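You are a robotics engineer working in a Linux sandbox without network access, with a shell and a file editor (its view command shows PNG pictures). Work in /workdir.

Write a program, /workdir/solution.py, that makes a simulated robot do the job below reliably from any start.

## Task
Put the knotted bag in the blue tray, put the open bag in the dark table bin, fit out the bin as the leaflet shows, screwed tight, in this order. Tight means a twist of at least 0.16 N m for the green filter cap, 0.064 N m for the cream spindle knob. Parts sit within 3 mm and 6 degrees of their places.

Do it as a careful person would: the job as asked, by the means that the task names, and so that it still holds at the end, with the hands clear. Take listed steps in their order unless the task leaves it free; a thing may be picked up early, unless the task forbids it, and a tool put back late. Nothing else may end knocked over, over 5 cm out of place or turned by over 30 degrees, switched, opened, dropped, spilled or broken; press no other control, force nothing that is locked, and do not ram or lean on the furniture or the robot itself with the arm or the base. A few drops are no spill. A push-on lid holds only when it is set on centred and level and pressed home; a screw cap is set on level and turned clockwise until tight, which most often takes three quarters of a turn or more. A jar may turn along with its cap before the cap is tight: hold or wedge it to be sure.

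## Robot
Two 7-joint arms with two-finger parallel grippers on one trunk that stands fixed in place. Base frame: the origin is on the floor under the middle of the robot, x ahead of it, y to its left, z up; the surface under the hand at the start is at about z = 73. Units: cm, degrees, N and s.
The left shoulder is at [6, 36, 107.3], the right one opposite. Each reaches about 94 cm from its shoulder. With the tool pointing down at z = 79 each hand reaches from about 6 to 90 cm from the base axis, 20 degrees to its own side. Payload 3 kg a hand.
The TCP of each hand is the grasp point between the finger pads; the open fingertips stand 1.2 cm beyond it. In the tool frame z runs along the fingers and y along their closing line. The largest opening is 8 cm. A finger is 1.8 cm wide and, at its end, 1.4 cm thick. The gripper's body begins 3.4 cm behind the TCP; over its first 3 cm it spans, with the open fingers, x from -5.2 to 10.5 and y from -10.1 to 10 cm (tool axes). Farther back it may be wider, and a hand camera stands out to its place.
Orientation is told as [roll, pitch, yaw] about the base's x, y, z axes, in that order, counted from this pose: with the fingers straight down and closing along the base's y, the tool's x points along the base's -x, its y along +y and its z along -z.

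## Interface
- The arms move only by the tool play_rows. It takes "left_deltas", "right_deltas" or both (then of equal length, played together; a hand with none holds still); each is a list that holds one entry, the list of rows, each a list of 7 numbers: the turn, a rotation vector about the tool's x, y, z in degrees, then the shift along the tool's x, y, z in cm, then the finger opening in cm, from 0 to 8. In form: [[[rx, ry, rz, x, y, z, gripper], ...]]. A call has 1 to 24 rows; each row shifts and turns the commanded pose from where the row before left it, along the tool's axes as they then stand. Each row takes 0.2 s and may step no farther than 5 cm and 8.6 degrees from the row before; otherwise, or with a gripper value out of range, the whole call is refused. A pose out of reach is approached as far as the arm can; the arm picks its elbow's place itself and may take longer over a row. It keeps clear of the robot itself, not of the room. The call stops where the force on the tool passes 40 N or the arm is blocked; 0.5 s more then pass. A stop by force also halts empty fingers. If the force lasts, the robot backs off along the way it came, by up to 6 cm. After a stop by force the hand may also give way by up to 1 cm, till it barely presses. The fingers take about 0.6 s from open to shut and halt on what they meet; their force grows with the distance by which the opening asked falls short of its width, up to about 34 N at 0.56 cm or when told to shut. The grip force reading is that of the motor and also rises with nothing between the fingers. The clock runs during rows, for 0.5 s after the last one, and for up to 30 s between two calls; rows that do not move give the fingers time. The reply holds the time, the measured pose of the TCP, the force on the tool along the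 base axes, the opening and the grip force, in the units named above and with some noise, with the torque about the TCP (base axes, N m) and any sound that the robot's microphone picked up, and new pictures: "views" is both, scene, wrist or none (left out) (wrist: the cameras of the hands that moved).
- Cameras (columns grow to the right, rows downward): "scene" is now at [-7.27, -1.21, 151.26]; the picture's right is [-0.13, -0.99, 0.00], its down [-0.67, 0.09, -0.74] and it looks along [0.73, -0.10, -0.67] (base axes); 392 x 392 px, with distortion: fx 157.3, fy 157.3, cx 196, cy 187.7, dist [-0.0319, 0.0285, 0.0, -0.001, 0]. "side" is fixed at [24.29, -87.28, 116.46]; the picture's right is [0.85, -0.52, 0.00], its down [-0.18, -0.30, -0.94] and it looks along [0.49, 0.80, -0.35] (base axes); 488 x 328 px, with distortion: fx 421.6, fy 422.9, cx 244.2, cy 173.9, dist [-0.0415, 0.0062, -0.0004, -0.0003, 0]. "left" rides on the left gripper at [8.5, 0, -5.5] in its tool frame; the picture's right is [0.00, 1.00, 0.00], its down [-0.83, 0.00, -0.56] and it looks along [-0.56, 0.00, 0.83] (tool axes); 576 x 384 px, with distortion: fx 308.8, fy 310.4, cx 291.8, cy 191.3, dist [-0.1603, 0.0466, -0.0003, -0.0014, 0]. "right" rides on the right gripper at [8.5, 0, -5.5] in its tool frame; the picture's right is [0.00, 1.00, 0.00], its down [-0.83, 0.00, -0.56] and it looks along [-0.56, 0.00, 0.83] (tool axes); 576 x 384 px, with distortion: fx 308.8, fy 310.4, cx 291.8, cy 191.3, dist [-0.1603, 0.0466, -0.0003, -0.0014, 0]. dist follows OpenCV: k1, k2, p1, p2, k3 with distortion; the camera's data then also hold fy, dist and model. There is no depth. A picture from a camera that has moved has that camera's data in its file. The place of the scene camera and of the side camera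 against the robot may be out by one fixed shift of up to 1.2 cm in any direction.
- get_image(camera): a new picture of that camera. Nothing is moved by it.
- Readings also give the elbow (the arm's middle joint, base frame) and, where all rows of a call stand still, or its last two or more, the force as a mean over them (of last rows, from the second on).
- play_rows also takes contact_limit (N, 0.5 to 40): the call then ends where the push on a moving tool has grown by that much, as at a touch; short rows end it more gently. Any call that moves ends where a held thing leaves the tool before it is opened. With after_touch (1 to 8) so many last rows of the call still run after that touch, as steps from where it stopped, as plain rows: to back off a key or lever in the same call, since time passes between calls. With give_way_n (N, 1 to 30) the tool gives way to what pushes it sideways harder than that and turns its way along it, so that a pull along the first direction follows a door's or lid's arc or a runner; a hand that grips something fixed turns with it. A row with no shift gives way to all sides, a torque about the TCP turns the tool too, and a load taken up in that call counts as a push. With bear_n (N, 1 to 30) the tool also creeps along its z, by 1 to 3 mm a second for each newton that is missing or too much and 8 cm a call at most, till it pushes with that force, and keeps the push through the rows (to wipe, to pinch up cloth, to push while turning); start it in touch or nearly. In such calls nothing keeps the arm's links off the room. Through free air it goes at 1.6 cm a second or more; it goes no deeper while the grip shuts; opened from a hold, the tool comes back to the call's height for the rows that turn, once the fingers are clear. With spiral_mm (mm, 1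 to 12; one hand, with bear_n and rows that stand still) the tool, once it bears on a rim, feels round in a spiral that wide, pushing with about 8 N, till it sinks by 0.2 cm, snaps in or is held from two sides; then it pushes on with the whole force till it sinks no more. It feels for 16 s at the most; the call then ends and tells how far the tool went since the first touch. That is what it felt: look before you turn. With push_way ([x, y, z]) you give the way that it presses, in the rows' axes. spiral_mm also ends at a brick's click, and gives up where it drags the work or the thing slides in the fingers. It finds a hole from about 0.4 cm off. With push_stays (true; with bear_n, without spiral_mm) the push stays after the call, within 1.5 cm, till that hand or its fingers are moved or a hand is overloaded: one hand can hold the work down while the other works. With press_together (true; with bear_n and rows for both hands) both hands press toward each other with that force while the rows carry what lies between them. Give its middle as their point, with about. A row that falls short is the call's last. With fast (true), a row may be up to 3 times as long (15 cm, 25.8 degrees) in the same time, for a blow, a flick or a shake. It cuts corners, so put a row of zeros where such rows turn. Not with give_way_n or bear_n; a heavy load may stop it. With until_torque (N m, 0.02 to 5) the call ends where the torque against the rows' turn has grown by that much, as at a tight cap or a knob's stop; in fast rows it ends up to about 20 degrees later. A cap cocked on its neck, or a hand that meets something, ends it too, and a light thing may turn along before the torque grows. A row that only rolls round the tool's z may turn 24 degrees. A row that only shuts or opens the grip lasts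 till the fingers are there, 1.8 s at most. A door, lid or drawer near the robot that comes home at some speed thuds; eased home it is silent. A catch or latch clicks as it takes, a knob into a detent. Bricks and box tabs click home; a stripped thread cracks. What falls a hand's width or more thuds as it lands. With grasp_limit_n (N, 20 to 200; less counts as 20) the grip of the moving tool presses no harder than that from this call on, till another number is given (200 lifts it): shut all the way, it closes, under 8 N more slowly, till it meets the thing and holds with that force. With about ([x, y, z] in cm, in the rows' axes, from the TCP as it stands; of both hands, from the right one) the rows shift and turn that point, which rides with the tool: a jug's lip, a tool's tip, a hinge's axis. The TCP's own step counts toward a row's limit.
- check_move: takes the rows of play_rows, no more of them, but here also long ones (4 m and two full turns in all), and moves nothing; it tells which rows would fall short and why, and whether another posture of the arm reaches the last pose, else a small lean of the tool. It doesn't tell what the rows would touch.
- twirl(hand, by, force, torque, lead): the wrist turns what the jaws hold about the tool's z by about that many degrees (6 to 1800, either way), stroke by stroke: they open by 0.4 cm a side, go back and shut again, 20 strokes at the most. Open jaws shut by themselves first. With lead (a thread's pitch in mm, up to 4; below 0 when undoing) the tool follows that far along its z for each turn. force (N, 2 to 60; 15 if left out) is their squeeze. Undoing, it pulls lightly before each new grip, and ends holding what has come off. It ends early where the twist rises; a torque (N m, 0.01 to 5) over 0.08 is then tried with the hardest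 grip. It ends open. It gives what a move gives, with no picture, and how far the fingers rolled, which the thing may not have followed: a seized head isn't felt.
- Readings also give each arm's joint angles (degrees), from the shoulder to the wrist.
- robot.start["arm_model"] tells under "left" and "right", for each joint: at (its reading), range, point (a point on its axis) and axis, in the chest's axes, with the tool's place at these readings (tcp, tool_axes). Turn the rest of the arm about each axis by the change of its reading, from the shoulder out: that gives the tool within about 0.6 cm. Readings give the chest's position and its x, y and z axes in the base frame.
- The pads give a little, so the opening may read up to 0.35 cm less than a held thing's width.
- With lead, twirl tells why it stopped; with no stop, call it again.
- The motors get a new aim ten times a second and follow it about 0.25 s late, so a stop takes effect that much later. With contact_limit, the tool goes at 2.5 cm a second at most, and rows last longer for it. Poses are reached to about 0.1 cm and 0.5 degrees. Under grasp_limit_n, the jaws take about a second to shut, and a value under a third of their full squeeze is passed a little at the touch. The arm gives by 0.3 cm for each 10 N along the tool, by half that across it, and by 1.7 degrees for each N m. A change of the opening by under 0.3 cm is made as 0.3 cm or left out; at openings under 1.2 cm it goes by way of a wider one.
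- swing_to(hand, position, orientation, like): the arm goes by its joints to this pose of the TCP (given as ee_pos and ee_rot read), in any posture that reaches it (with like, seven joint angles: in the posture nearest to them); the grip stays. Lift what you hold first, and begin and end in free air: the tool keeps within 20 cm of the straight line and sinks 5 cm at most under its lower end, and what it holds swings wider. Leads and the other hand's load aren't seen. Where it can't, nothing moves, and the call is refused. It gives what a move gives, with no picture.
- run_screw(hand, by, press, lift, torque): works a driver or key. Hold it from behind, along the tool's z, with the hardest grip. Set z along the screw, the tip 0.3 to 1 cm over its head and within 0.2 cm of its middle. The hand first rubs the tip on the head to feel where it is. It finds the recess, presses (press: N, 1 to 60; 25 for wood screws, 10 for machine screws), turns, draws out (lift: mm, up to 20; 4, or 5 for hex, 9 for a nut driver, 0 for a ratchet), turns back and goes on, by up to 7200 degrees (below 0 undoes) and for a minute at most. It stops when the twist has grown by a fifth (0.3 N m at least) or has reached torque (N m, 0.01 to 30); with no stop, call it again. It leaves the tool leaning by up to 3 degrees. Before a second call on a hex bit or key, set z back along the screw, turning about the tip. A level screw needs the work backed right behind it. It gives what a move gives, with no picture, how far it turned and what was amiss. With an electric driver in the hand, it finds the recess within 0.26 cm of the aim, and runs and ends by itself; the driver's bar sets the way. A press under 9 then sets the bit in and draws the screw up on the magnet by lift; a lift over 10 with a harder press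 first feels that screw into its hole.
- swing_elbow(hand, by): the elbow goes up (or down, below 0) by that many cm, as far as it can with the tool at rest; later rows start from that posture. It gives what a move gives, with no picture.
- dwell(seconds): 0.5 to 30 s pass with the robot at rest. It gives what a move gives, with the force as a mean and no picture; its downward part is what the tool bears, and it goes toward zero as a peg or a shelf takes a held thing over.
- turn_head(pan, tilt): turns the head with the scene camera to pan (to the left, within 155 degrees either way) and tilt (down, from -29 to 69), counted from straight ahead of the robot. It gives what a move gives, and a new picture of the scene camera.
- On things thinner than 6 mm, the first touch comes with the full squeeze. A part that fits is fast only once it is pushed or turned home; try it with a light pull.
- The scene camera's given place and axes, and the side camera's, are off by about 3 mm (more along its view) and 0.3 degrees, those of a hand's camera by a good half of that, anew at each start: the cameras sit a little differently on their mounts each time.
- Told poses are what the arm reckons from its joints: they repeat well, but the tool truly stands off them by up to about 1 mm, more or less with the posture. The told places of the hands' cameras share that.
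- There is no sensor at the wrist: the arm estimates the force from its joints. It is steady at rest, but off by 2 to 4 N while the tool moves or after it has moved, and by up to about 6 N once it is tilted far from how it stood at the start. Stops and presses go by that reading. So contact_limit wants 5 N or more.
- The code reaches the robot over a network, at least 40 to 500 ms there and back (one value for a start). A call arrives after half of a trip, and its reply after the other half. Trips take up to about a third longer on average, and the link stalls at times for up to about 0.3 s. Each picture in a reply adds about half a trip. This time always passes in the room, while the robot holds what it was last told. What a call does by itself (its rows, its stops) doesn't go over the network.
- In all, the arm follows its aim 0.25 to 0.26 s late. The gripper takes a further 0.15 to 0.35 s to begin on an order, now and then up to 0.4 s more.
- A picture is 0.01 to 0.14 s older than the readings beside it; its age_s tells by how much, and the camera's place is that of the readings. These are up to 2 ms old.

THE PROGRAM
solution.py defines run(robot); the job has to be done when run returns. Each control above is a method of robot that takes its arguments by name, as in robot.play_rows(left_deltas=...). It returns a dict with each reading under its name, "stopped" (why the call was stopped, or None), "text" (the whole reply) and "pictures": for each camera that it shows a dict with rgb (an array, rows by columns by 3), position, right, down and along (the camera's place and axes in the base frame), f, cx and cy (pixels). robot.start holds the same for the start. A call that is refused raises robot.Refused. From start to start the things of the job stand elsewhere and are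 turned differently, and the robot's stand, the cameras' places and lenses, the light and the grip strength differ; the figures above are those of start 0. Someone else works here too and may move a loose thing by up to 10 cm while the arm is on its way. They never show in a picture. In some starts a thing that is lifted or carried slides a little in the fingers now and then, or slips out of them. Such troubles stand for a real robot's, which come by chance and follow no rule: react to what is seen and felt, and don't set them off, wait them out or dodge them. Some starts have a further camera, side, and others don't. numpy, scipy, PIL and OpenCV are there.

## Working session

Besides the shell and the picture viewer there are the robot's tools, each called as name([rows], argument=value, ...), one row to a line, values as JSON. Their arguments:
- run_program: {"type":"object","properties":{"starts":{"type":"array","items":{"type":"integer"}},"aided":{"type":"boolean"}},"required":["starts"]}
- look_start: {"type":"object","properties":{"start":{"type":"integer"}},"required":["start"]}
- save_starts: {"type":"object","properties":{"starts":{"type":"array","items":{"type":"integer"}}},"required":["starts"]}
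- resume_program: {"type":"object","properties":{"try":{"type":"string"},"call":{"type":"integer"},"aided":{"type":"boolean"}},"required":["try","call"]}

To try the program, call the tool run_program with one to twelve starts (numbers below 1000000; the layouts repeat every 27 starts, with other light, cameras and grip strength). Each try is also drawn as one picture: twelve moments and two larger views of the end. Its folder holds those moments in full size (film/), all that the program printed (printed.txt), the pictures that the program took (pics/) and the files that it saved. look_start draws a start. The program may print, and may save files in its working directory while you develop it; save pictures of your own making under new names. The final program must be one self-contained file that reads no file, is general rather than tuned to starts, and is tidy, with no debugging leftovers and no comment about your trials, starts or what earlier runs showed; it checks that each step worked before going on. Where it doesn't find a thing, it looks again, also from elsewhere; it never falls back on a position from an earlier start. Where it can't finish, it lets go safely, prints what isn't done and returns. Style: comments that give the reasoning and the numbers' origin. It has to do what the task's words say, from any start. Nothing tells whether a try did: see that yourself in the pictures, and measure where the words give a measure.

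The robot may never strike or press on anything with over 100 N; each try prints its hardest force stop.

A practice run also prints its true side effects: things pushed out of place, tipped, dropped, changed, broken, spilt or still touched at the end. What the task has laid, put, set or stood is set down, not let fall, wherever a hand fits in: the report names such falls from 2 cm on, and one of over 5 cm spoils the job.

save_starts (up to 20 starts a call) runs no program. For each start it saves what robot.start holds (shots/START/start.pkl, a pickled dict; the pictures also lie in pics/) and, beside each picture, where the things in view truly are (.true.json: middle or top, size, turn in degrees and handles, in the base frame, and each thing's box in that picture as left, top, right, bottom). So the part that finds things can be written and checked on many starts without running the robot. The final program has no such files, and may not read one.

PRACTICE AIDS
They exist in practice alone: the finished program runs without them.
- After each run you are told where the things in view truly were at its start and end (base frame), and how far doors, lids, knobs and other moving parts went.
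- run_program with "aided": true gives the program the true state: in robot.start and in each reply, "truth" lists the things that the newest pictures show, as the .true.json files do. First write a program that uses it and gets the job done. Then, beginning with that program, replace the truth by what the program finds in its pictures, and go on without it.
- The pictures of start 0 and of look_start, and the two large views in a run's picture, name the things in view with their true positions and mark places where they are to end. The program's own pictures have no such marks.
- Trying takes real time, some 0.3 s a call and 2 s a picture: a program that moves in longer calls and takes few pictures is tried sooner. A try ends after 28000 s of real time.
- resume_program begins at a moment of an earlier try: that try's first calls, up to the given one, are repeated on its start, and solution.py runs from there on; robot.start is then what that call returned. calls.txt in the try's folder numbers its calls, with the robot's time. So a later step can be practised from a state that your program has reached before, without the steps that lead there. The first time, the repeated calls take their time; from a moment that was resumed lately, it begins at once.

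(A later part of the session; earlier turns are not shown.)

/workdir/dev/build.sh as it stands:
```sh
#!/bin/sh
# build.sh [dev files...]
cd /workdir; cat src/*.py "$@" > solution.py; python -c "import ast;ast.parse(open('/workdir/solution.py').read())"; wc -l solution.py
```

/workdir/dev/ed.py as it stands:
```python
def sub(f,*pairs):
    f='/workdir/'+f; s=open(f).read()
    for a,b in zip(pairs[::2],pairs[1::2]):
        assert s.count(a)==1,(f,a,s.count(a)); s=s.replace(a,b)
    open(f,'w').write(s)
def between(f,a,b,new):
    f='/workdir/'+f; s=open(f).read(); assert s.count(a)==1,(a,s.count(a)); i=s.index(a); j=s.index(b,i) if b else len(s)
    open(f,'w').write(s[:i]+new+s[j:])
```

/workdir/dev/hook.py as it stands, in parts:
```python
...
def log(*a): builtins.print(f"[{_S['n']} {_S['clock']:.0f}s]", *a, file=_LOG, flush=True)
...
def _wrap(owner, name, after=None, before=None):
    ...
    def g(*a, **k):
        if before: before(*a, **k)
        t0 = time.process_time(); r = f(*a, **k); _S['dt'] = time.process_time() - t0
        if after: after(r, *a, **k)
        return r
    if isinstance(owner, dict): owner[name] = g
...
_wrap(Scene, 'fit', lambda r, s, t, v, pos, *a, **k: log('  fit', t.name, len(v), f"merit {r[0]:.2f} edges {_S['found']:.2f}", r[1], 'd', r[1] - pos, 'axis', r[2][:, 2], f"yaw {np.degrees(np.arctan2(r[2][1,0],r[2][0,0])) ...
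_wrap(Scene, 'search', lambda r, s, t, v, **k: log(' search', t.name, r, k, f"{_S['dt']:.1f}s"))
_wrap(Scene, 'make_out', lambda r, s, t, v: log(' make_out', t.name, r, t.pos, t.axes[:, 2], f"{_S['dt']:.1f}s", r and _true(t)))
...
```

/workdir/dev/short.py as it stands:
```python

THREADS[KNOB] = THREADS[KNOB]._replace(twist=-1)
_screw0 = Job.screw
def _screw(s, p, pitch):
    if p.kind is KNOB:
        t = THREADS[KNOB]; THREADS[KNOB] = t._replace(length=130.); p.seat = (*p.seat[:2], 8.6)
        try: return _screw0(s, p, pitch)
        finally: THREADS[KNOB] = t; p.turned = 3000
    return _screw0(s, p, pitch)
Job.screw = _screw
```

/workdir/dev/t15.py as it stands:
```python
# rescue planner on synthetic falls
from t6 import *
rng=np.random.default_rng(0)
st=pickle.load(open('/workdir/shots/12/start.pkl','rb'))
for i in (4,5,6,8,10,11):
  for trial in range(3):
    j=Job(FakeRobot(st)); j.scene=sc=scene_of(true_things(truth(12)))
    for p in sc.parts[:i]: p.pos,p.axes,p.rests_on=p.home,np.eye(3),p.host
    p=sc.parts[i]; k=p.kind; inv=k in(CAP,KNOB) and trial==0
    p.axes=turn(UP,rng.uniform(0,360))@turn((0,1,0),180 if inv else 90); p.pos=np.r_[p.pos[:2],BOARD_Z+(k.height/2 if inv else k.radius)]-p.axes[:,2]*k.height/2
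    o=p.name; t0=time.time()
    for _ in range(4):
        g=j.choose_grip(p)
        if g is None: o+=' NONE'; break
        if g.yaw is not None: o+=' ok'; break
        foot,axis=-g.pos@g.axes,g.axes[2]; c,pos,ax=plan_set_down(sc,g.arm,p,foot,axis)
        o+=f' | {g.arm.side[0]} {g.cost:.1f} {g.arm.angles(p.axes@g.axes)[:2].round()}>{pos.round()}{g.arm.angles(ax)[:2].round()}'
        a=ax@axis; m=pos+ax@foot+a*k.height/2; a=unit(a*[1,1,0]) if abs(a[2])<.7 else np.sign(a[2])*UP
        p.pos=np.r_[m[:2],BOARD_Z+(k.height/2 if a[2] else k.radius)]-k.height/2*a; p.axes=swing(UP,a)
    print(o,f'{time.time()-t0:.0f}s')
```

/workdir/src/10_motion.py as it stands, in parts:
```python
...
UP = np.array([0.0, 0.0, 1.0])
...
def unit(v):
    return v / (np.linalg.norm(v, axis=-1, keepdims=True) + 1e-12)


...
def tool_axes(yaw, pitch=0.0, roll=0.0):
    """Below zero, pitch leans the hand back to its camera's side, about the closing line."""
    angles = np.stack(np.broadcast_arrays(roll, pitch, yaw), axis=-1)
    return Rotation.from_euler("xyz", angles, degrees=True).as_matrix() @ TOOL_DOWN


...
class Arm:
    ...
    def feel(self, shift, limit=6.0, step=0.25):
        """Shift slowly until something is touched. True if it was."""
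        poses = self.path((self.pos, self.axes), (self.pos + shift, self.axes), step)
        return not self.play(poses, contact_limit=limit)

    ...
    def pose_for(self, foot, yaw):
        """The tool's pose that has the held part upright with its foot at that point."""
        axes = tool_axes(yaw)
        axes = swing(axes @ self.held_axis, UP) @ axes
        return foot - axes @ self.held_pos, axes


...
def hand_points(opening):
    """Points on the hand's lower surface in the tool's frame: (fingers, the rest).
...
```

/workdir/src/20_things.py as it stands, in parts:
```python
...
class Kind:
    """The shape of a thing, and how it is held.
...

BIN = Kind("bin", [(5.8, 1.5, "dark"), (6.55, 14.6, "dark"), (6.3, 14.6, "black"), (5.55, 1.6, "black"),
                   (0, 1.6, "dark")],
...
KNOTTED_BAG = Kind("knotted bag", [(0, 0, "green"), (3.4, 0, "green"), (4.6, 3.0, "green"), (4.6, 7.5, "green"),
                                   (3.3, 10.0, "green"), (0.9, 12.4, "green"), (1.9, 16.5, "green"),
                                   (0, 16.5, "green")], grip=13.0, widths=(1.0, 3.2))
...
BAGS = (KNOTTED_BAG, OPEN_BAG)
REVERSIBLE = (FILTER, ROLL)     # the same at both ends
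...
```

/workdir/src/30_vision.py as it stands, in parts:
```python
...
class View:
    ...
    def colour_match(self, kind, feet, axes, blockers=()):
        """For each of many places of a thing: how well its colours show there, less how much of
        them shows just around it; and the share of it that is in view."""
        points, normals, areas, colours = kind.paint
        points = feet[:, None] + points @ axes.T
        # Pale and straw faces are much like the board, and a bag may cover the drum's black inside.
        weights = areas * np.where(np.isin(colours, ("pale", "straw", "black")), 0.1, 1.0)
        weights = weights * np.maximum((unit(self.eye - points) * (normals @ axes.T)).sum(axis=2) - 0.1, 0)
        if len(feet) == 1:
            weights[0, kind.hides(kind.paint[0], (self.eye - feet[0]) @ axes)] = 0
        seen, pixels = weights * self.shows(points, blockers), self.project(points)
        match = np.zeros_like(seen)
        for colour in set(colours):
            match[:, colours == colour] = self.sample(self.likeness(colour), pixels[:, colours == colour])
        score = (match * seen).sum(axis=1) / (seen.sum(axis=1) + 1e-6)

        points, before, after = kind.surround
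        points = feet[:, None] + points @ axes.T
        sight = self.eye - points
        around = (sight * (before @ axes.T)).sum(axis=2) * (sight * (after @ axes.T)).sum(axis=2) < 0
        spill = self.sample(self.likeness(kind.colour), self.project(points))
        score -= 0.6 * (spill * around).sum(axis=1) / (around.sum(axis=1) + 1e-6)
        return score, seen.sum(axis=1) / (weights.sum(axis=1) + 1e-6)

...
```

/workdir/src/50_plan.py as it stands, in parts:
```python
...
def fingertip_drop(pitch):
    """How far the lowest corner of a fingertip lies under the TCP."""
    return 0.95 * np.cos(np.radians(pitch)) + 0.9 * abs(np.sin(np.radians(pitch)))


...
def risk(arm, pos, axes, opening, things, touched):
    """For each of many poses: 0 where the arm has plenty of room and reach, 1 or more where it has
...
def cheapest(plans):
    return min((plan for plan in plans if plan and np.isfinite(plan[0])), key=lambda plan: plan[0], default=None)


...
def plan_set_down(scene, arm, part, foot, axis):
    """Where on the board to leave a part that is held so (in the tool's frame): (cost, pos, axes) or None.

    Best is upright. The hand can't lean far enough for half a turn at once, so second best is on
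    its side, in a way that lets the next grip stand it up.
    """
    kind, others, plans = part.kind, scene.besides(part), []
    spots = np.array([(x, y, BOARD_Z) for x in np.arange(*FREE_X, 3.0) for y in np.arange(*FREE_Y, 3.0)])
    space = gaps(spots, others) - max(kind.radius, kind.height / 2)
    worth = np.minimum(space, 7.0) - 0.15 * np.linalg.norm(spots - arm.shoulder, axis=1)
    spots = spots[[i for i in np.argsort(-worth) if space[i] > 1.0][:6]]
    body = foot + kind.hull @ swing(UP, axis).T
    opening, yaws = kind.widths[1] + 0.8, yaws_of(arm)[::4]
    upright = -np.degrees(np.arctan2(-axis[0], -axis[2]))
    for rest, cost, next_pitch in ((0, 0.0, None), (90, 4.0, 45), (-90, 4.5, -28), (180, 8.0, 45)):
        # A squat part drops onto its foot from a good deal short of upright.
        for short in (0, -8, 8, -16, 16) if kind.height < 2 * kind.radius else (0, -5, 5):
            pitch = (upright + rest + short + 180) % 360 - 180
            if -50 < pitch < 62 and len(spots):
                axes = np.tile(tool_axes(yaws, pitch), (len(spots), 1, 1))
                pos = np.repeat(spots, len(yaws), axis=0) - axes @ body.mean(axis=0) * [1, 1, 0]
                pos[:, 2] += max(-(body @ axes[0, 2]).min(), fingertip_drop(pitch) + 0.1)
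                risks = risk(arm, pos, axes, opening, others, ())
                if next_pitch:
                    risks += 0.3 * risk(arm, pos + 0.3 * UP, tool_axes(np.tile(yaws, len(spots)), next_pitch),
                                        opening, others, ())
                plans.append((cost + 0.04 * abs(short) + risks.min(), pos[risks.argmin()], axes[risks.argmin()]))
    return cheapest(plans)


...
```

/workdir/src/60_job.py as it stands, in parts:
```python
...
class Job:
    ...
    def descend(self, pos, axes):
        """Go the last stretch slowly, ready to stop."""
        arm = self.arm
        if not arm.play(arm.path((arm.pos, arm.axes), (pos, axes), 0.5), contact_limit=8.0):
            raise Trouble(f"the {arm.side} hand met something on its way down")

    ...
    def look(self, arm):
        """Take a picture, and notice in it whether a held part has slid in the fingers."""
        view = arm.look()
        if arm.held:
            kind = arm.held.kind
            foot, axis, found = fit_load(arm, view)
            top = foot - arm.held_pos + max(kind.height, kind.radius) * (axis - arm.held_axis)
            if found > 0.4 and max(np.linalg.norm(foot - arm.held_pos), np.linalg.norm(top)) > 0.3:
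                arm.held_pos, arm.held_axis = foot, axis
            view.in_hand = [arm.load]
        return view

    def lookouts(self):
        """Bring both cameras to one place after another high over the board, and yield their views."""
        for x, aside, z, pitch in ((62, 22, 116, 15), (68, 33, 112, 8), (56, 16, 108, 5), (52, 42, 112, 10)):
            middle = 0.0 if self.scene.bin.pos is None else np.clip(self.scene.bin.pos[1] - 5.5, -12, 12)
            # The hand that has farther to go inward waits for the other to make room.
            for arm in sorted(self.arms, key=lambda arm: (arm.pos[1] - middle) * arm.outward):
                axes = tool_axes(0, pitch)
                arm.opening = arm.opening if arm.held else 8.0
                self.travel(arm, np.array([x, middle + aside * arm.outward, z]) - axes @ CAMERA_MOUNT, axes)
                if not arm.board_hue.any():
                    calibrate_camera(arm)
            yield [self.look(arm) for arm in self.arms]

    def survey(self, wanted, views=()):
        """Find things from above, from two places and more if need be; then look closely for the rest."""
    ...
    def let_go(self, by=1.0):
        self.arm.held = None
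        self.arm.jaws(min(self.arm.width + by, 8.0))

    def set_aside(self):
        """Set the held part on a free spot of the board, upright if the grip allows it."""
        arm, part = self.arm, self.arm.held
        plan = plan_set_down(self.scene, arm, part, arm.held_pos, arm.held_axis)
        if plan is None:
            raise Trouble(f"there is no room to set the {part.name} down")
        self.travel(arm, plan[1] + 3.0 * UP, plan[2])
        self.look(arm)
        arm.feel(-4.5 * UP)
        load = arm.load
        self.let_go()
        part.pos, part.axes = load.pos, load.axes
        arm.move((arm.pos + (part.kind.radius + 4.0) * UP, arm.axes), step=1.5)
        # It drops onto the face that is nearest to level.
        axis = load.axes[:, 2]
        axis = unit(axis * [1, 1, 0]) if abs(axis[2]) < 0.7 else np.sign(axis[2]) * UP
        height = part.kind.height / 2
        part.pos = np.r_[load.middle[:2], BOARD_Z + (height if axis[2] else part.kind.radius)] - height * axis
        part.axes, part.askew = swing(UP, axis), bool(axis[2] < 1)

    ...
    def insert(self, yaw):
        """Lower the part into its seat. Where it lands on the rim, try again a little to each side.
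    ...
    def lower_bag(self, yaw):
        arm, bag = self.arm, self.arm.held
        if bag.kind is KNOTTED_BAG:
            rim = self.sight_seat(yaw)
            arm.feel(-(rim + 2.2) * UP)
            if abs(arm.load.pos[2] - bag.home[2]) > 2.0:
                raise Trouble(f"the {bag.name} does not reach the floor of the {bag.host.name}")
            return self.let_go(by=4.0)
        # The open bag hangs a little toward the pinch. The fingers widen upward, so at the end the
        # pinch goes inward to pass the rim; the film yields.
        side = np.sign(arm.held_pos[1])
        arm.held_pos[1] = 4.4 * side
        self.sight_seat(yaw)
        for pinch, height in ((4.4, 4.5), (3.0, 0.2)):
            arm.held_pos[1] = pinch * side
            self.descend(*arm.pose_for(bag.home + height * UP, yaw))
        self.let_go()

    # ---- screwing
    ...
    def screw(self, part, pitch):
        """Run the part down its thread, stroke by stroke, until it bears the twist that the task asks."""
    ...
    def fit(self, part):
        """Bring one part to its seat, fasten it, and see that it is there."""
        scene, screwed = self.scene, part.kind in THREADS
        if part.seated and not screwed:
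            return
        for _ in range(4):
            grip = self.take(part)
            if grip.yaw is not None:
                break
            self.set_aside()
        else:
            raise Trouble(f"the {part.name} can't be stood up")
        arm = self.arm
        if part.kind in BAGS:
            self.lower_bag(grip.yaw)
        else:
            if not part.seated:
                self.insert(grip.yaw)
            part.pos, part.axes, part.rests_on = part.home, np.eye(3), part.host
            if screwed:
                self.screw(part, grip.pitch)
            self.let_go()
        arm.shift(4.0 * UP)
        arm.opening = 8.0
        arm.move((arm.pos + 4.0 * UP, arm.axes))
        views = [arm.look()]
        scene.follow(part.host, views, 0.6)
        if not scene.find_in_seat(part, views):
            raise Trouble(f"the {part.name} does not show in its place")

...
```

View /workdir/v/a.png

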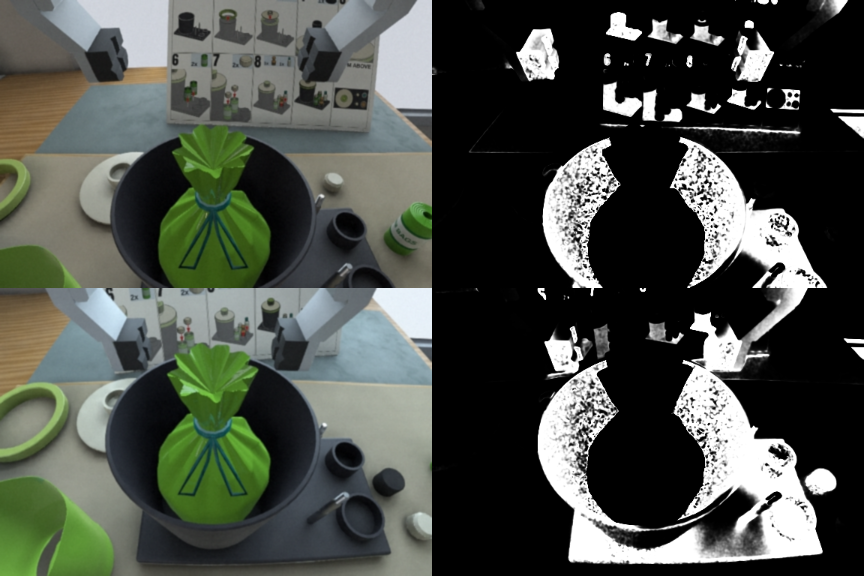

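```bash
cd /workdir && cat > /tmp/e.py <<'E'
exec(open('dev/ed.py').read())
sub('src/20_things.py','BIN = Kind("bin", [(5.8, 1.5, "dark"),','BIN = Kind("bin", [(5.8, 1.5, "black"),')
sub('src/30_vision.py',"# Pale and straw faces are much like the board, and a bag may cover the drum's black inside.",
"# Pale and straw faces are much like the board, and the drum's black walls mirror it.")
sub('dev/hook.py',"lambda r, s, t, v, **k: log(' search'","lambda r, s, t, v, *k: log(' search'",
"""        if before: before(*a, **k)
""","""        try: before and before(*a, **k)
        except Exception as e: log('HOOK', name, repr(e))
""","""        if after: after(r, *a, **k)
""","""        try: after and after(r, *a, **k)
        except Exception as e: log('HOOK', name, repr(e))
""")
sub('src/60_job.py',"""        if arm.held:
            kind = arm.held.kind
            foot,""","""        if arm.held and arm.held.kind not in BAGS:
            kind = arm.held.kind
            foot,""","""                arm.held_pos, arm.held_axis = foot, axis
            view.in_hand = [arm.load]
""","""                arm.held_pos, arm.held_axis = foot, axis
        view.in_hand = [arm.load] if arm.held else []
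""",
"""            self.lower_bag(grip.yaw)
        else:
            if not part.seated:
                self.insert(grip.yaw)
            part.pos, part.axes, part.rests_on = part.home, np.eye(3), part.host
            if screwed:
                self.screw(part, grip.pitch)
            self.let_go()
""","""            self.lower_bag(grip.yaw)
        elif not part.seated:
            self.insert(grip.yaw)
        part.pos, part.axes, part.rests_on = part.home, np.eye(3), part.host
        if screwed:
            self.screw(part, grip.pitch)
        self.let_go(by=4.0 if part.kind is KNOTTED_BAG else 1.0)
""","return self.let_go(by=4.0)","return","""            self.descend(*arm.pose_for(bag.home + height * UP, yaw))
        self.let_go()
""","""            self.descend(*arm.pose_for(bag.home + height * UP, yaw))
""")
E
python /tmp/e.py; cd dev; cat t5.py; time python t5.py "range(12)"; cd ..; sh dev/build.sh dev/hook.py dev/short.py
```

```text
from lib import *
import time,sys
from multiprocessing import Pool
def one(s):
    views,things,arms=load_survey(s); sethue(views,arms); out=f'{s}: '
    if len(sys.argv)>2: views=views[:2]
    sc=Scene(); t0=time.time(); of=sc.fit; M=[]
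    def fit(*a,**k):
        r=of(*a,**k); M.append(r[0]); return r
    sc.fit=fit
    for t in sc.things:
        M.clear()
        ok=sc.find_in_bin(views) if t is sc.knotted_bag else sc.search(t,views)
        e=min(np.linalg.norm((t.pos-u.pos)[:2]) for u in things if u.kind is t.kind) if ok else -1
        out+=f'{t.name[-4:]} {e:.2f}/{max(M,default=0):.2f}{"!!!" if not 0<=e<.8 else ""} '
    return out+f'{time.time()-t0:.0f}s'
print('\n'.join(Pool(2).map(one,eval(sys.argv[1]))))
0: bin 0.11/0.32 tray 0.10/0.49  bag 0.11/0.00  bag 0.26/0.41 lid 0.14/0.39 ring 0.11/0.62 ttle 0.14/0.66 rush 0.15/0.40 roll 0.13/0.65 roll 0.15/0.61  cap 0.19/0.91 lter 0.17/0.91 knob 0.70/0.38 knob 0.18/0.37 14s
1: bin 0.03/0.28 tray 0.07/0.71  bag 0.03/0.00  bag 0.05/0.34 lid 0.05/0.54 ring 0.17/0.68 ttle 0.07/0.65 rush 0.09/0.45 roll 0.12/0.67 roll 0.07/0.66  cap 0.06/0.87 lter 0.10/0.61 knob 0.12/0.49 knob 0.12/0.38 12s
2: bin 0.16/0.27 tray 0.15/0.63  bag 0.16/0.00  bag 0.14/0.28 lid 0.33/0.42 ring 0.30/0.65 ttle 0.14/0.63 rush 0.13/0.40 roll 0.14/0.56 roll 0.11/0.37  cap 0.15/0.82 lter 0.22/0.58 knob 0.18/0.51 knob 0.34/0.42 13s
3: bin 0.11/0.33 tray 0.07/0.63  bag 0.11/0.00  bag 0.09/0.39 lid 0.13/0.57 ring 0.11/0.17 ttle 0.09/0.61 rush 0.03/0.51 roll 0.14/0.78 roll 0.06/0.72  cap 0.11/0.90 lter 0.10/0.80 knob 0.10/0.73 knob 0.11/0.47 13s
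4: bin 0.23/0.21 tray 0.08/0.65  bag 0.23/0.00  bag 0.11/0.38 lid 0.22/0.36 ring 0.23/0.27 ttle 0.16/0.59 rush 0.20/0.42 roll 0.27/0.82 roll 0.20/0.68  cap 0.24/0.87 lter 0.26/0.61 knob 0.24/0.39 knob 0.29/0.32 13s
5: bin 0.23/0.31 tray 0.14/0.61  bag 0.23/0.00  bag 0.14/0.47 lid 0.20/0.50 ring 0.23/0.69 ttle 0.20/0.50 rush 0.20/0.47 roll 0.19/0.59 roll 0.30/0.59  cap 0.23/0.78 lter 0.28/0.81 knob 0.26/0.54 knob 0.34/0.32 14s
6: bin 0.15/0.29 tray 0.13/0.62  bag 0.15/0.00  bag 0.23/0.45 lid 0.22/0.46 ring 0.15/0.68 ttle 0.19/0.75 rush 0.20/0.41 roll 0.22/0.74 roll 0.18/0.72  cap 0.20/0.87 lter 0.25/0.47 knob 0.22/0.47 knob 0.16/0.46 13s
7: bin 0.11/0.29 tray 0.14/0.52  bag 0.11/0.00  bag 0.09/0.29 lid 0.06/0.49 ring 0.06/0.64 ttle 0.09/0.63 rush 0.04/0.45 roll 0.10/0.62 roll 0.10/0.62  cap 0.04/0.90 lter 0.12/0.60 knob 0.09/0.58 knob 0.07/0.38 12s
8: bin 0.11/0.30 tray 0.16/0.53  bag 0.11/0.00  bag 0.08/0.35 lid 0.10/0.51 ring 0.14/0.69 ttle 0.22/0.58 rush 0.09/0.56 roll 0.11/0.69 roll 0.25/0.63  cap 0.13/0.83 lter 0.20/0.64 knob 0.18/0.66 knob 0.18/0.55 13s
9: bin 0.16/0.27 tray 0.25/0.64  bag 0.16/0.00  bag 0.30/0.50 lid 0.24/0.50 ring 0.14/0.30 ttle 0.15/0.56 rush 0.14/0.46 roll 0.13/0.71 roll 0.14/0.63  cap 0.10/0.83 lter 0.15/0.81 knob 0.13/0.45 knob 0.12/0.37 14s
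10: bin 0.24/0.34 tray 0.18/0.74  bag 0.24/0.00  bag 0.25/0.49 lid 0.26/0.54 ring 0.26/0.70 ttle 0.19/0.69 rush 0.17/0.53 roll 0.21/0.64 roll 0.23/0.59  cap 0.18/0.85 lter 0.21/0.83 knob 0.22/0.47 knob 0.19/0.36 13s
11: bin 0.21/0.21 tray 0.08/0.55  bag 0.21/0.00  bag 0.28/0.48 lid 0.26/0.47 ring 0.28/0.55 ttle 0.10/0.50 rush 0.10/0.28 roll 0.04/0.55 roll 0.07/0.50  cap 0.09/0.75 lter 0.19/0.65 knob 0.12/0.56 knob 0.03/0.48 13s
1593 solution.py
real	1m22.202s
user	2m32.593s
sys	0m4.261s
```

```bash
cd /workdir && cat > /tmp/e.py <<'E'
exec(open('dev/ed.py').read())
sub('src/50_plan.py',"""    for rest, cost, next_pitch in ((0, 0.0, None), (90, 4.0, 45), (-90, 4.5, -28), (180, 8.0, 45)):
        # A squat part drops onto its foot from a good deal short of upright.
        for short in (0, -8, 8, -16, 16) if kind.height < 2 * kind.radius else (0, -5, 5):
""","""    # Let go with its edge on the board, a part rights itself from half the lean that would topple it.
    slack = 0.5 * np.degrees(np.arctan(2 * kind.radius / kind.height))
    awkward = 0.002 * np.tile(np.abs(yaws), len(spots))
    for rest, cost, next_pitch in ((0, 0.0, None), (90, 4.0, 45), (-90, 4.5, -28), (180, 8.0, 45)):
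        for short in np.linspace(-slack, slack, 5) if rest == 0 else (0, -8, 8):
""","risks = risk(arm, pos, axes, opening, others, ())\n                if next","risks = risk(arm, pos, axes, opening, others, ()) + awkward\n                if next")
sub('src/60_job.py',"""        axis = unit(axis * [1, 1, 0]) if abs(axis[2]) < 0.7 else np.sign(axis[2]) * UP
""","""        axis = unit(axis * [1, 1, 0]) if abs(axis[2]) < 0.7 else UP if axis[2] > 0 or part.kind in REVERSIBLE else -UP
""")
sub('dev/t15.py',"else np.sign(a[2])*UP","else UP if a[2]>0 or k in REVERSIBLE else -UP")
E
python /tmp/e.py; cd dev; python t15.py | sed 's/  */ /g'
```

```text
filter | r 5.4 [49. 20.]>[ 66. -21. 75.][110. 20.] | r 4.4 [110. 0.]>[ 66. -21. 75.][110. 0.] | r 4.4 [110. 0.]>[ 66. -21. 75.][110. 0.] | r 4.4 [110. 0.]>[ 66. -21. 75.][110. 0.] 9s
filter | r 1.2 [ 97. -15.]>[ 62. -18. 76.][-50. -7.] | r 1.4 [130. -15.]>[ 63. -19. 77.][-50. 48.] ok 8s
filter | r 4.5 [195. 0.]>[ 66. -21. 75.][110. 0.] | r 4.4 [110. 0.]>[ 66. -21. 75.][110. 0.] | r 4.4 [110. 0.]>[ 66. -21. 75.][110. 0.] | r 4.4 [110. 0.]>[ 66. -21. 75.][110. 0.] 10s
filter cap | r 5.0 [185. 46.]>[ 66. -22. 77.][110. -36.] | r 1.4 [110. 38.]>[ 63. -22. 77.][ 70. -37.] ok 8s
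filter cap | r 6.5 [113. 52.]>[ 66. -23. 76.][110. 44.] | r 1.0 [110. -30.]>[ 63. -19. 77.][-90. 45.] ok 5s
filter cap | r 2.1 [149. 0.]>[ 63. -19. 77.][-110. 59.] ok 2s
bag roll | r 0.0 [218. 46.]>[ 63. -25. 80.][-10. -44.] ok 5s
bag roll | r 0.0 [-97. 46.]>[ 63. -25. 80.][-10. -44.] ok 8s
bag roll | r 0.0 [196. 46.]>[ 63. -25. 80.][-10. -44.] ok 6s
spindle knob | r 8.0 [230. 20.]>[ 63. -22. 75.][30. 20.] | r 7.9 [-80. 0.]>[ 63. -22. 75.][30. 0.] | r 7.9 [-80. 0.]>[ 63. -22. 75.][30. 0.] | r 7.9 [-80. 0.]>[ 63. -22. 75.][30. 0.] 10s
spindle knob | r 5.2 [114. 46.]>[ 63. -22. 75.][50. 38.] | r 0.9 [ 50. -30.]>[ 63. -22. 76.][30. 46.] ok 3s
spindle knob | r 4.1 [1. 0.]>[ 63. -22. 75.][30. 0.] | r 0.9 [30. 46.]>[ 78. -25. 76.][ 50. -30.] ok 4s
brush | r 4.3 [-51. -15.]>[ 64. -26. 76.][ 70. -15.] | r 0.0 [70. 46.]>[ 63. -28. 81.][-10. -44.] ok 8s
brush | r 4.7 [192. 46.]>[ 61. -30. 76.][50. 46.] | r -0.1 [230. 46.]>[ 63. -28. 81.][-10. -44.] ok 7s
brush | r -0.1 [-97. 46.]>[ 63. -28. 81.][-10. -44.] ok 5s
scent bottle | r 0.5 [63. 38.]>[ 63. -34. 83.][ 10. -48.] ok 5s
scent bottle | r 3.9 [-49. 0.]>[ 66. -32. 75.][-10. 0.] | r 0.0 [-10. 38.]>[ 63. -34. 83.][ 10. -48.] ok 8s
scent bottle | r 0.1 [195. 46.]>[ 63. -28. 83.][-10. -44.] ok 3s
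```

```bash
cd /workdir && cat > /tmp/e.py <<'E'
exec(open('dev/ed.py').read())
between('src/50_plan.py',"    for rest, cost, next_pitch in ((0, 0.0, None)","    return cheapest(plans)\n","""    for rest, cost, next_pitch in ((0, 0.0, None), (90, 4.0, 45), (-90, 4.5, -28),
                                   (180, 0.0, None) if kind in REVERSIBLE else (180, 9.0, 45)):
        for short in (0, -8, 8) if cost else np.linspace(-slack, slack, 5):
            pitch = (upright + rest + short + 180) % 360 - 180
            if not (-50 < pitch < 62 and len(spots)):
                continue
            axes = np.tile(tool_axes(yaws, pitch), (len(spots), 1, 1))
            pos = np.repeat(spots, len(yaws), axis=0) - axes @ body.mean(axis=0) * [1, 1, 0]
            height = max(-(body @ axes[0, 2]).min(), fingertip_drop(pitch) + 0.1)
            # Where the leaning hand would meet the board first, the part is let go a few mm early.
            early = max(0.7 - (hand_points(round(opening, 1))[1] @ axes[0, 2]).min() - height, 0.0)
            if early < 1.3:
                risks = risk(arm, pos + (height + early) * UP, axes, opening, others, ()) + awkward
                if next_pitch:
                    risks += 0.5 * risk(arm, pos + (height + 0.5) * UP, tool_axes(np.tile(yaws, len(spots)), next_pitch),
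                                        opening, others, ())
                best = risks.argmin()
                plans.append((cost + 0.04 * abs(short) + 1.5 * early + risks[best], pos[best] + (height + early) * UP,
                              axes[best]))
""")
sub('src/60_job.py',"""        arm, part = self.arm, self.arm.held
        plan = plan_set_down""","""        arm, part = self.arm, self.arm.held
        self.look(arm)
        plan = plan_set_down""","""        self.look(arm)
        arm.feel(-4.5 * UP)
""","""        arm.feel(-3.4 * UP)
""")
E
python /tmp/e.py; cd dev; python t15.py | sed 's/  */ /g'
```

```text
filter | r 3.7 [49. 20.]>[ 67. -22. 78.][-10. -43.] ok 2s
filter | r 1.2 [ 97. -15.]>[ 63. -19. 77.][-50. 48.] ok 5s
filter | r 2.8 [195. -15.]>[62. 17. 76.][190. 48.] ok 3s
filter cap | r 5.1 [185. 46.]>[ 66. -22. 77.][110. -36.] | r 1.4 [110. 38.]>[ 63. -22. 77.][ 70. -37.] ok 8s
filter cap | r 6.6 [113. 52.]>[ 66. -23. 76.][110. 44.] | r 1.0 [110. -30.]>[ 63. -19. 77.][-90. 45.] ok 5s
filter cap | r 2.1 [149. 0.]>[ 63. -19. 77.][-110. 59.] ok 2s
bag roll | r 0.0 [218. 46.]>[ 63. -25. 80.][-10. -44.] ok 5s
bag roll | r 0.0 [-97. 46.]>[ 63. -25. 80.][-10. -44.] ok 7s
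bag roll | r 0.0 [196. 46.]>[ 63. -25. 80.][-10. -44.] ok 6s
spindle knob | r 6.2 [190. 46.]>[ 62. -23. 76.][ 50. -36.] | r 1.6 [50. 38.]>[ 63. -22. 76.][ 50. -24.] ok 4s
spindle knob | r 5.2 [114. 46.]>[ 63. -22. 75.][50. 38.] | r 0.9 [ 50. -30.]>[ 63. -22. 76.][30. 46.] ok 3s
spindle knob | r 4.1 [1. 0.]>[ 63. -22. 75.][30. 0.] | r 0.9 [30. 46.]>[ 78. -25. 76.][ 50. -30.] ok 3s
brush | r 4.3 [-51. -15.]>[ 64. -26. 76.][ 70. -15.] | r 0.0 [70. 46.]>[ 63. -28. 81.][-10. -44.] ok 7s
brush | r 4.7 [192. 46.]>[ 61. -30. 76.][50. 46.] | r -0.1 [230. 46.]>[ 63. -28. 81.][-10. -44.] ok 7s
brush | r -0.1 [-97. 46.]>[ 63. -28. 81.][-10. -44.] ok 4s
scent bottle | r 0.5 [63. 38.]>[ 63. -34. 83.][ 10. -48.] ok 4s
scent bottle | r 3.9 [-49. 0.]>[ 66. -32. 75.][-10. 0.] | r 0.0 [-10. 38.]>[ 63. -34. 83.][ 10. -48.] ok 8s
scent bottle | r 0.1 [195. 46.]>[ 63. -28. 83.][-10. -44.] ok 3s
```

```bash
cd /workdir && sh dev/build.sh dev/hook.py dev/short.py
```

```text
1602 solution.py
```

run_program(starts=[12,6,8,0], aided=true)

```text
start 12: the program ran to its end; ended at 716 s after 393 calls; force stops 0; side effects: none; picture: runs/019_start12/film.png
truly, at the start (base frame, cm): knotted bag middle [73.1, 3.5, 83.8], turned -90.0 degrees; carry tray top [65.6, 32.2, 74.3], turned -90.0 degrees; open bag middle [65.6, 18.0, 78.6]; green rim ring middle [83.6, 31.7, 75.0], turned -90.0 degrees; cream bin lid middle [85.1, 16.3, 75.7], turned -90.0 degrees; charcoal filter middle [69.2, -20.6, 75.0], turned -94.0 degrees; small bag roll middle [57.5, -15.0, 77.0], turned 130.0 degrees; small bag roll middle [75.6, -28.0, 77.0], turned -90.0 degrees; round wooden brush middle [64.6, -36.0, 77.7], turned -90.0 degrees; small scent bottle middle [74.6, -36.0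, 78.8], turned -90.0 degrees; green filter cap middle [62.6, -28.0, 75.2], turned -90.0 degrees; cream spindle knob middle [55.8, -37.5, 74.8], turned -67.0 degrees; cream spindle knob middle [68.6, -28.0, 74.8], turned -90.0 degrees; blue tray middle [65.6, 32.2, 75.6], turned -90.0 degrees; dark table bin middle [73.1, -2.0, 81.2], turned -90.0 degrees; beige work board middle [74.1, -1.5, 73.4], turned -90.0 degrees
truly, at the end (base frame, cm): knotted bag middle [65.8, 32.3, 82.6], turned -90.0 degrees; carry tray top [65.6, 32.2, 74.3], turned -90.0 degrees; open bag middle [73.7, 2.7, 80.3]; dark table bin top [73.2, 3.5, 75.5], turned -90.0 degrees; green rim ring middle [73.2, 3.4, 88.8], turned -93.0 degrees; cream bin lid middle [73.3, 3.3, 91.0], turned -136.0 degrees; charcoal filter middle [73.2, 3.3, 92.9], turned -140.0 degrees; small bag roll middle [69.8, -6.6, 78.6], turned 130.0 degrees; small bag roll middle [76.4, -6.6, 78.6], turned -98.0 degrees; round wooden brush middle [64.6, -36.0, 77.7], turned -90.0 degrees; small scent bottle middle [74.6, -36.0, 78.8], turned -90.0 degrees; green filter cap middle [73.3, 3.3, 93.1], turned 43.0 degrees; cream spindle knob middle [77.8, -27.8, 74.8], turned 173.0 degrees; cream spindle knob middle [68.6, -28.0, 74.8], turned -90.0 degrees; blue tray middle [65.6, 32.2, 75.6], turned -90.0 degrees
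Trouble with the spindle knob: the spindle knob does not go into its seat.
Trouble with the spindle knob: no grip on the spindle knob is free and in reach.
Trouble with the spindle knob: no grip on the spindle knob is free and in reach.
Trouble with the spindle knob: no grip on the spindle knob is free and in reach.
Trouble with the spindle knob: no grip on the spindle knob is free and in reach.
Not done: spindle knob, spindle knob, brush, scent bottle

start 6: the program ran to its end; ended at 937 s after 494 calls; force stops 0; side effects: none; picture: runs/019_start6/film.png
truly, at the start (base frame, cm): knotted bag middle [73.1, 3.5, 83.8], turned -90.0 degrees; carry tray top [65.6, 32.2, 74.3], turned -90.0 degrees; open bag middle [65.6, 18.0, 78.6]; green rim ring middle [83.6, 31.7, 75.0], turned -90.0 degrees; cream bin lid middle [85.1, 16.3, 75.7], turned -90.0 degrees; charcoal filter middle [73.9, -18.0, 75.0], turned -98.0 degrees; small bag roll middle [57.2, -17.8, 77.0], turned 140.0 degrees; small bag roll middle [75.6, -28.0, 77.0], turned -90.0 degrees; round wooden brush middle [63.3, -40.6, 77.7], turned 171.0 degrees; small scent bottle middle [71.0, -32.6, 78.8], turned -1.0 degrees; green filter cap middle [62.6, -28.0, 75.2], turned -90.0 degrees; cream spindle knob middle [68.6, -20.0, 74.8], turned -90.0 degrees; cream spindle knob middle [76.3, -40.5, 74.8], turned 57.0 degrees; blue tray middle [65.6, 32.2, 75.6], turned -90.0 degrees; dark table bin middle [73.1, -2.0, 81.2], turned -90.0 degrees; beige work board middle [74.1, -1.5, 73.4], turned -90.0 degrees
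truly, at the end (base frame, cm): knotted bag middle [65.1, 32.2, 82.6], turned -91.0 degrees; carry tray top [65.6, 32.2, 74.3], turned -90.0 degrees; open bag middle [72.5, 2.6, 80.2]; dark table bin top [73.1, 3.5, 75.5], turned -91.0 degrees; green rim ring middle [73.3, 3.6, 88.8], turned -93.0 degrees; cream bin lid middle [73.3, 3.7, 91.0], turned -138.0 degrees; charcoal filter middle [73.4, 3.7, 93.0], turned -120.0 degrees; small bag roll middle [76.3, -6.8, 78.6], turned 138.0 degrees; small bag roll middle [69.6, -6.7, 78.6], turned -83.0 degrees; round wooden brush middle [63.3, -40.6, 77.7], turned 171.0 degrees; small scent bottle middle [71.0, -32.6, 78.8], turned -1.0 degrees; green filter cap middle [73.3, 3.7, 93.1], turned 65.0 degrees; cream spindle knob middle [76.3, -6.7, 83.4], turned 123.0 degrees; cream spindle knob middle [65.5, -25.0, 74.8], turned -47.0 degrees; blue tray middle [65.6, 32.2, 75.6], turned -90.0 degrees
Trouble with the spindle knob: the spindle knob does not go into its seat.
Trouble with the spindle knob: no grip on the spindle knob is free and in reach.
Trouble with the spindle knob: no grip on the spindle knob is free and in reach.
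Trouble with the spindle knob: no grip on the spindle knob is free and in reach.
Trouble with the spindle knob: no grip on the spindle knob is free and in reach.
Not done: spindle knob, brush, scent bottle

start 8: the program ran to its end; ended at 361 s after 171 calls; force stops 0; side effects: none; picture: runs/019_start8/film.png
truly, at the start (base frame, cm): knotted bag middle [73.1, 3.5, 83.8], turned -90.0 degrees; carry tray top [65.6, 32.2, 74.3], turned -90.0 degrees; open bag middle [65.6, 18.0, 78.6]; green rim ring middle [84.4, 34.9, 75.0], turned -152.0 degrees; cream bin lid middle [85.1, 16.3, 75.7], turned -90.0 degrees; charcoal filter middle [84.4, -14.1, 75.0], turned -80.0 degrees; small bag roll middle [58.8, -12.3, 77.0], turned -93.0 degrees; small bag roll middle [75.6, -28.0, 77.0], turned -90.0 degrees; round wooden brush middle [62.5, -21.8, 77.7], turned 14.0 degrees; small scent bottle middle [74.6, -36.0, 78.8], turned -90.0 degrees; green filter cap middle [62.6, -28.0, 75.2], turned -90.0 degrees; cream spindle knob middle [61.1, -40.4, 74.8], turned -166.0 degrees; cream spindle knob middle [67.1, -41.1, 74.8], turned -30.0 degrees; blue tray middle [65.6, 32.2, 75.6], turned -90.0 degrees; dark table bin middle [73.1, -2.0, 81.2], turned -90.0 degrees; beige work board middle [74.1, -1.5, 73.4], turned -90.0 degrees
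truly, at the end (base frame, cm): knotted bag middle [65.4, 32.2, 82.6], turned -90.0 degrees; carry tray top [65.6, 32.2, 74.3], turned -90.0 degrees; open bag middle [72.6, 2.5, 80.2]; dark table bin top [73.2, 3.4, 75.5], turned -90.0 degrees; green rim ring middle [73.3, 3.4, 88.8], turned -150.0 degrees; cream bin lid middle [73.4, 3.3, 91.0], turned -90.0 degrees; charcoal filter middle [84.4, -14.1, 75.0], turned -76.0 degrees; small bag roll middle [58.8, -12.3, 77.0], turned -93.0 degrees; small bag roll middle [75.6, -28.0, 77.0], turned -90.0 degrees; round wooden brush middle [62.5, -21.8, 77.7], turned 14.0 degrees; small scent bottle middle [74.6, -36.0, 78.8], turned -90.0 degrees; green filter cap middle [62.6, -28.0, 75.2], turned -90.0 degrees; cream spindle knob middle [61.1, -40.4, 74.8], turned -166.0 degrees; cream spindle knob middle [67.1, -41.1, 74.8], turned -30.0 degrees; blue tray middle [65.6, 32.2, 75.6], turned -90.0 degrees
Trouble with the filter: the filter left the fingers.
Trouble with the filter: no grip on the filter is free and in reach.
Trouble with the filter: no grip on the filter is free and in reach.
Trouble with the filter: no grip on the filter is free and in reach.
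Trouble with the filter: no grip on the filter is free and in reach.
Not done: filter, filter cap, bag roll, bag roll, spindle knob, spindle knob, brush, scent bottle

start 0: the program ran to its end; ended at 1495 s after 864 calls; force stops 1, the hardest at 40 N; side effects: none; picture: runs/019_start0/film.png
truly, at the start (base frame, cm): knotted bag middle [73.1, -6.5, 83.8], turned -90.0 degrees; carry tray top [65.6, 22.2, 74.3], turned -90.0 degrees; open bag middle [65.6, 8.0, 78.6]; green rim ring middle [81.9, 28.6, 75.0], turned -84.0 degrees; cream bin lid middle [85.1, 6.3, 75.7], turned -90.0 degrees; charcoal filter middle [60.9, -24.8, 75.0], turned 73.0 degrees; small bag roll middle [75.6, -30.0, 77.0], turned -90.0 degrees; small bag roll middle [75.6, -38.0, 77.0], turned -90.0 degrees; round wooden brush middle [62.9, -50.0, 77.7], turned 50.0 degrees; small scent bottle middle [74.6, -46.0, 78.8], turned -90.0 degrees; green filter cap middle [62.6, -38.0, 75.2], turned -90.0 degrees; cream spindle knob middle [85.0, -24.3, 74.8], turned 111.0 degrees; cream spindle knob middle [81.7, -49.4, 74.8], turned -124.0 degrees; blue tray middle [65.6, 22.2, 75.6], turned -90.0 degrees; dark table bin middle [73.1, -12.0, 81.2], turned -90.0 degrees; beige work board middle [74.1, -11.5, 73.4], turned -90.0 degrees
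truly, at the end (base frame, cm): knotted bag middle [65.7, 22.1, 82.6], turned -90.0 degrees; carry tray top [65.6, 22.2, 74.3], turned -90.0 degrees; open bag middle [73.6, -7.6, 80.3]; green rim ring middle [73.2, -6.6, 88.8], turned -107.0 degrees; cream bin lid middle [73.3, -6.6, 91.0], turned -137.0 degrees; charcoal filter middle [73.3, -6.6, 93.1], turned 31.0 degrees; small bag roll middle [69.7, -16.8, 78.6], turned -111.0 degrees; small bag roll middle [76.3, -16.8, 78.6], turned -93.0 degrees; round wooden brush middle [69.6, -22.2, 79.3], turned 50.0 degrees; small scent bottle middle [76.1, -22.3, 80.4], turned -90.0 degrees; green filter cap middle [73.3, -6.6, 93.1], turned 48.0 degrees; cream spindle knob middle [69.7, -16.8, 83.4], turned 111.0 degrees; cream spindle knob middle [76.3, -16.9, 83.4], turned 0.0 degrees; blue tray middle [65.6, 22.2, 75.6], turned -90.0 degrees
Trouble with the spindle knob: the spindle knob does not go into its seat.
Trouble with the spindle knob: no grip on the spindle knob is free and in reach.
Trouble with the spindle knob: the spindle knob does not go into its seat.
Trouble with the spindle knob: no grip on the spindle knob is free and in reach.
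Trouble with the spindle knob: the spindle knob is no longer where it was.
Trouble with the spindle knob: the spindle knob does not go into its seat.
All parts are in place.
```

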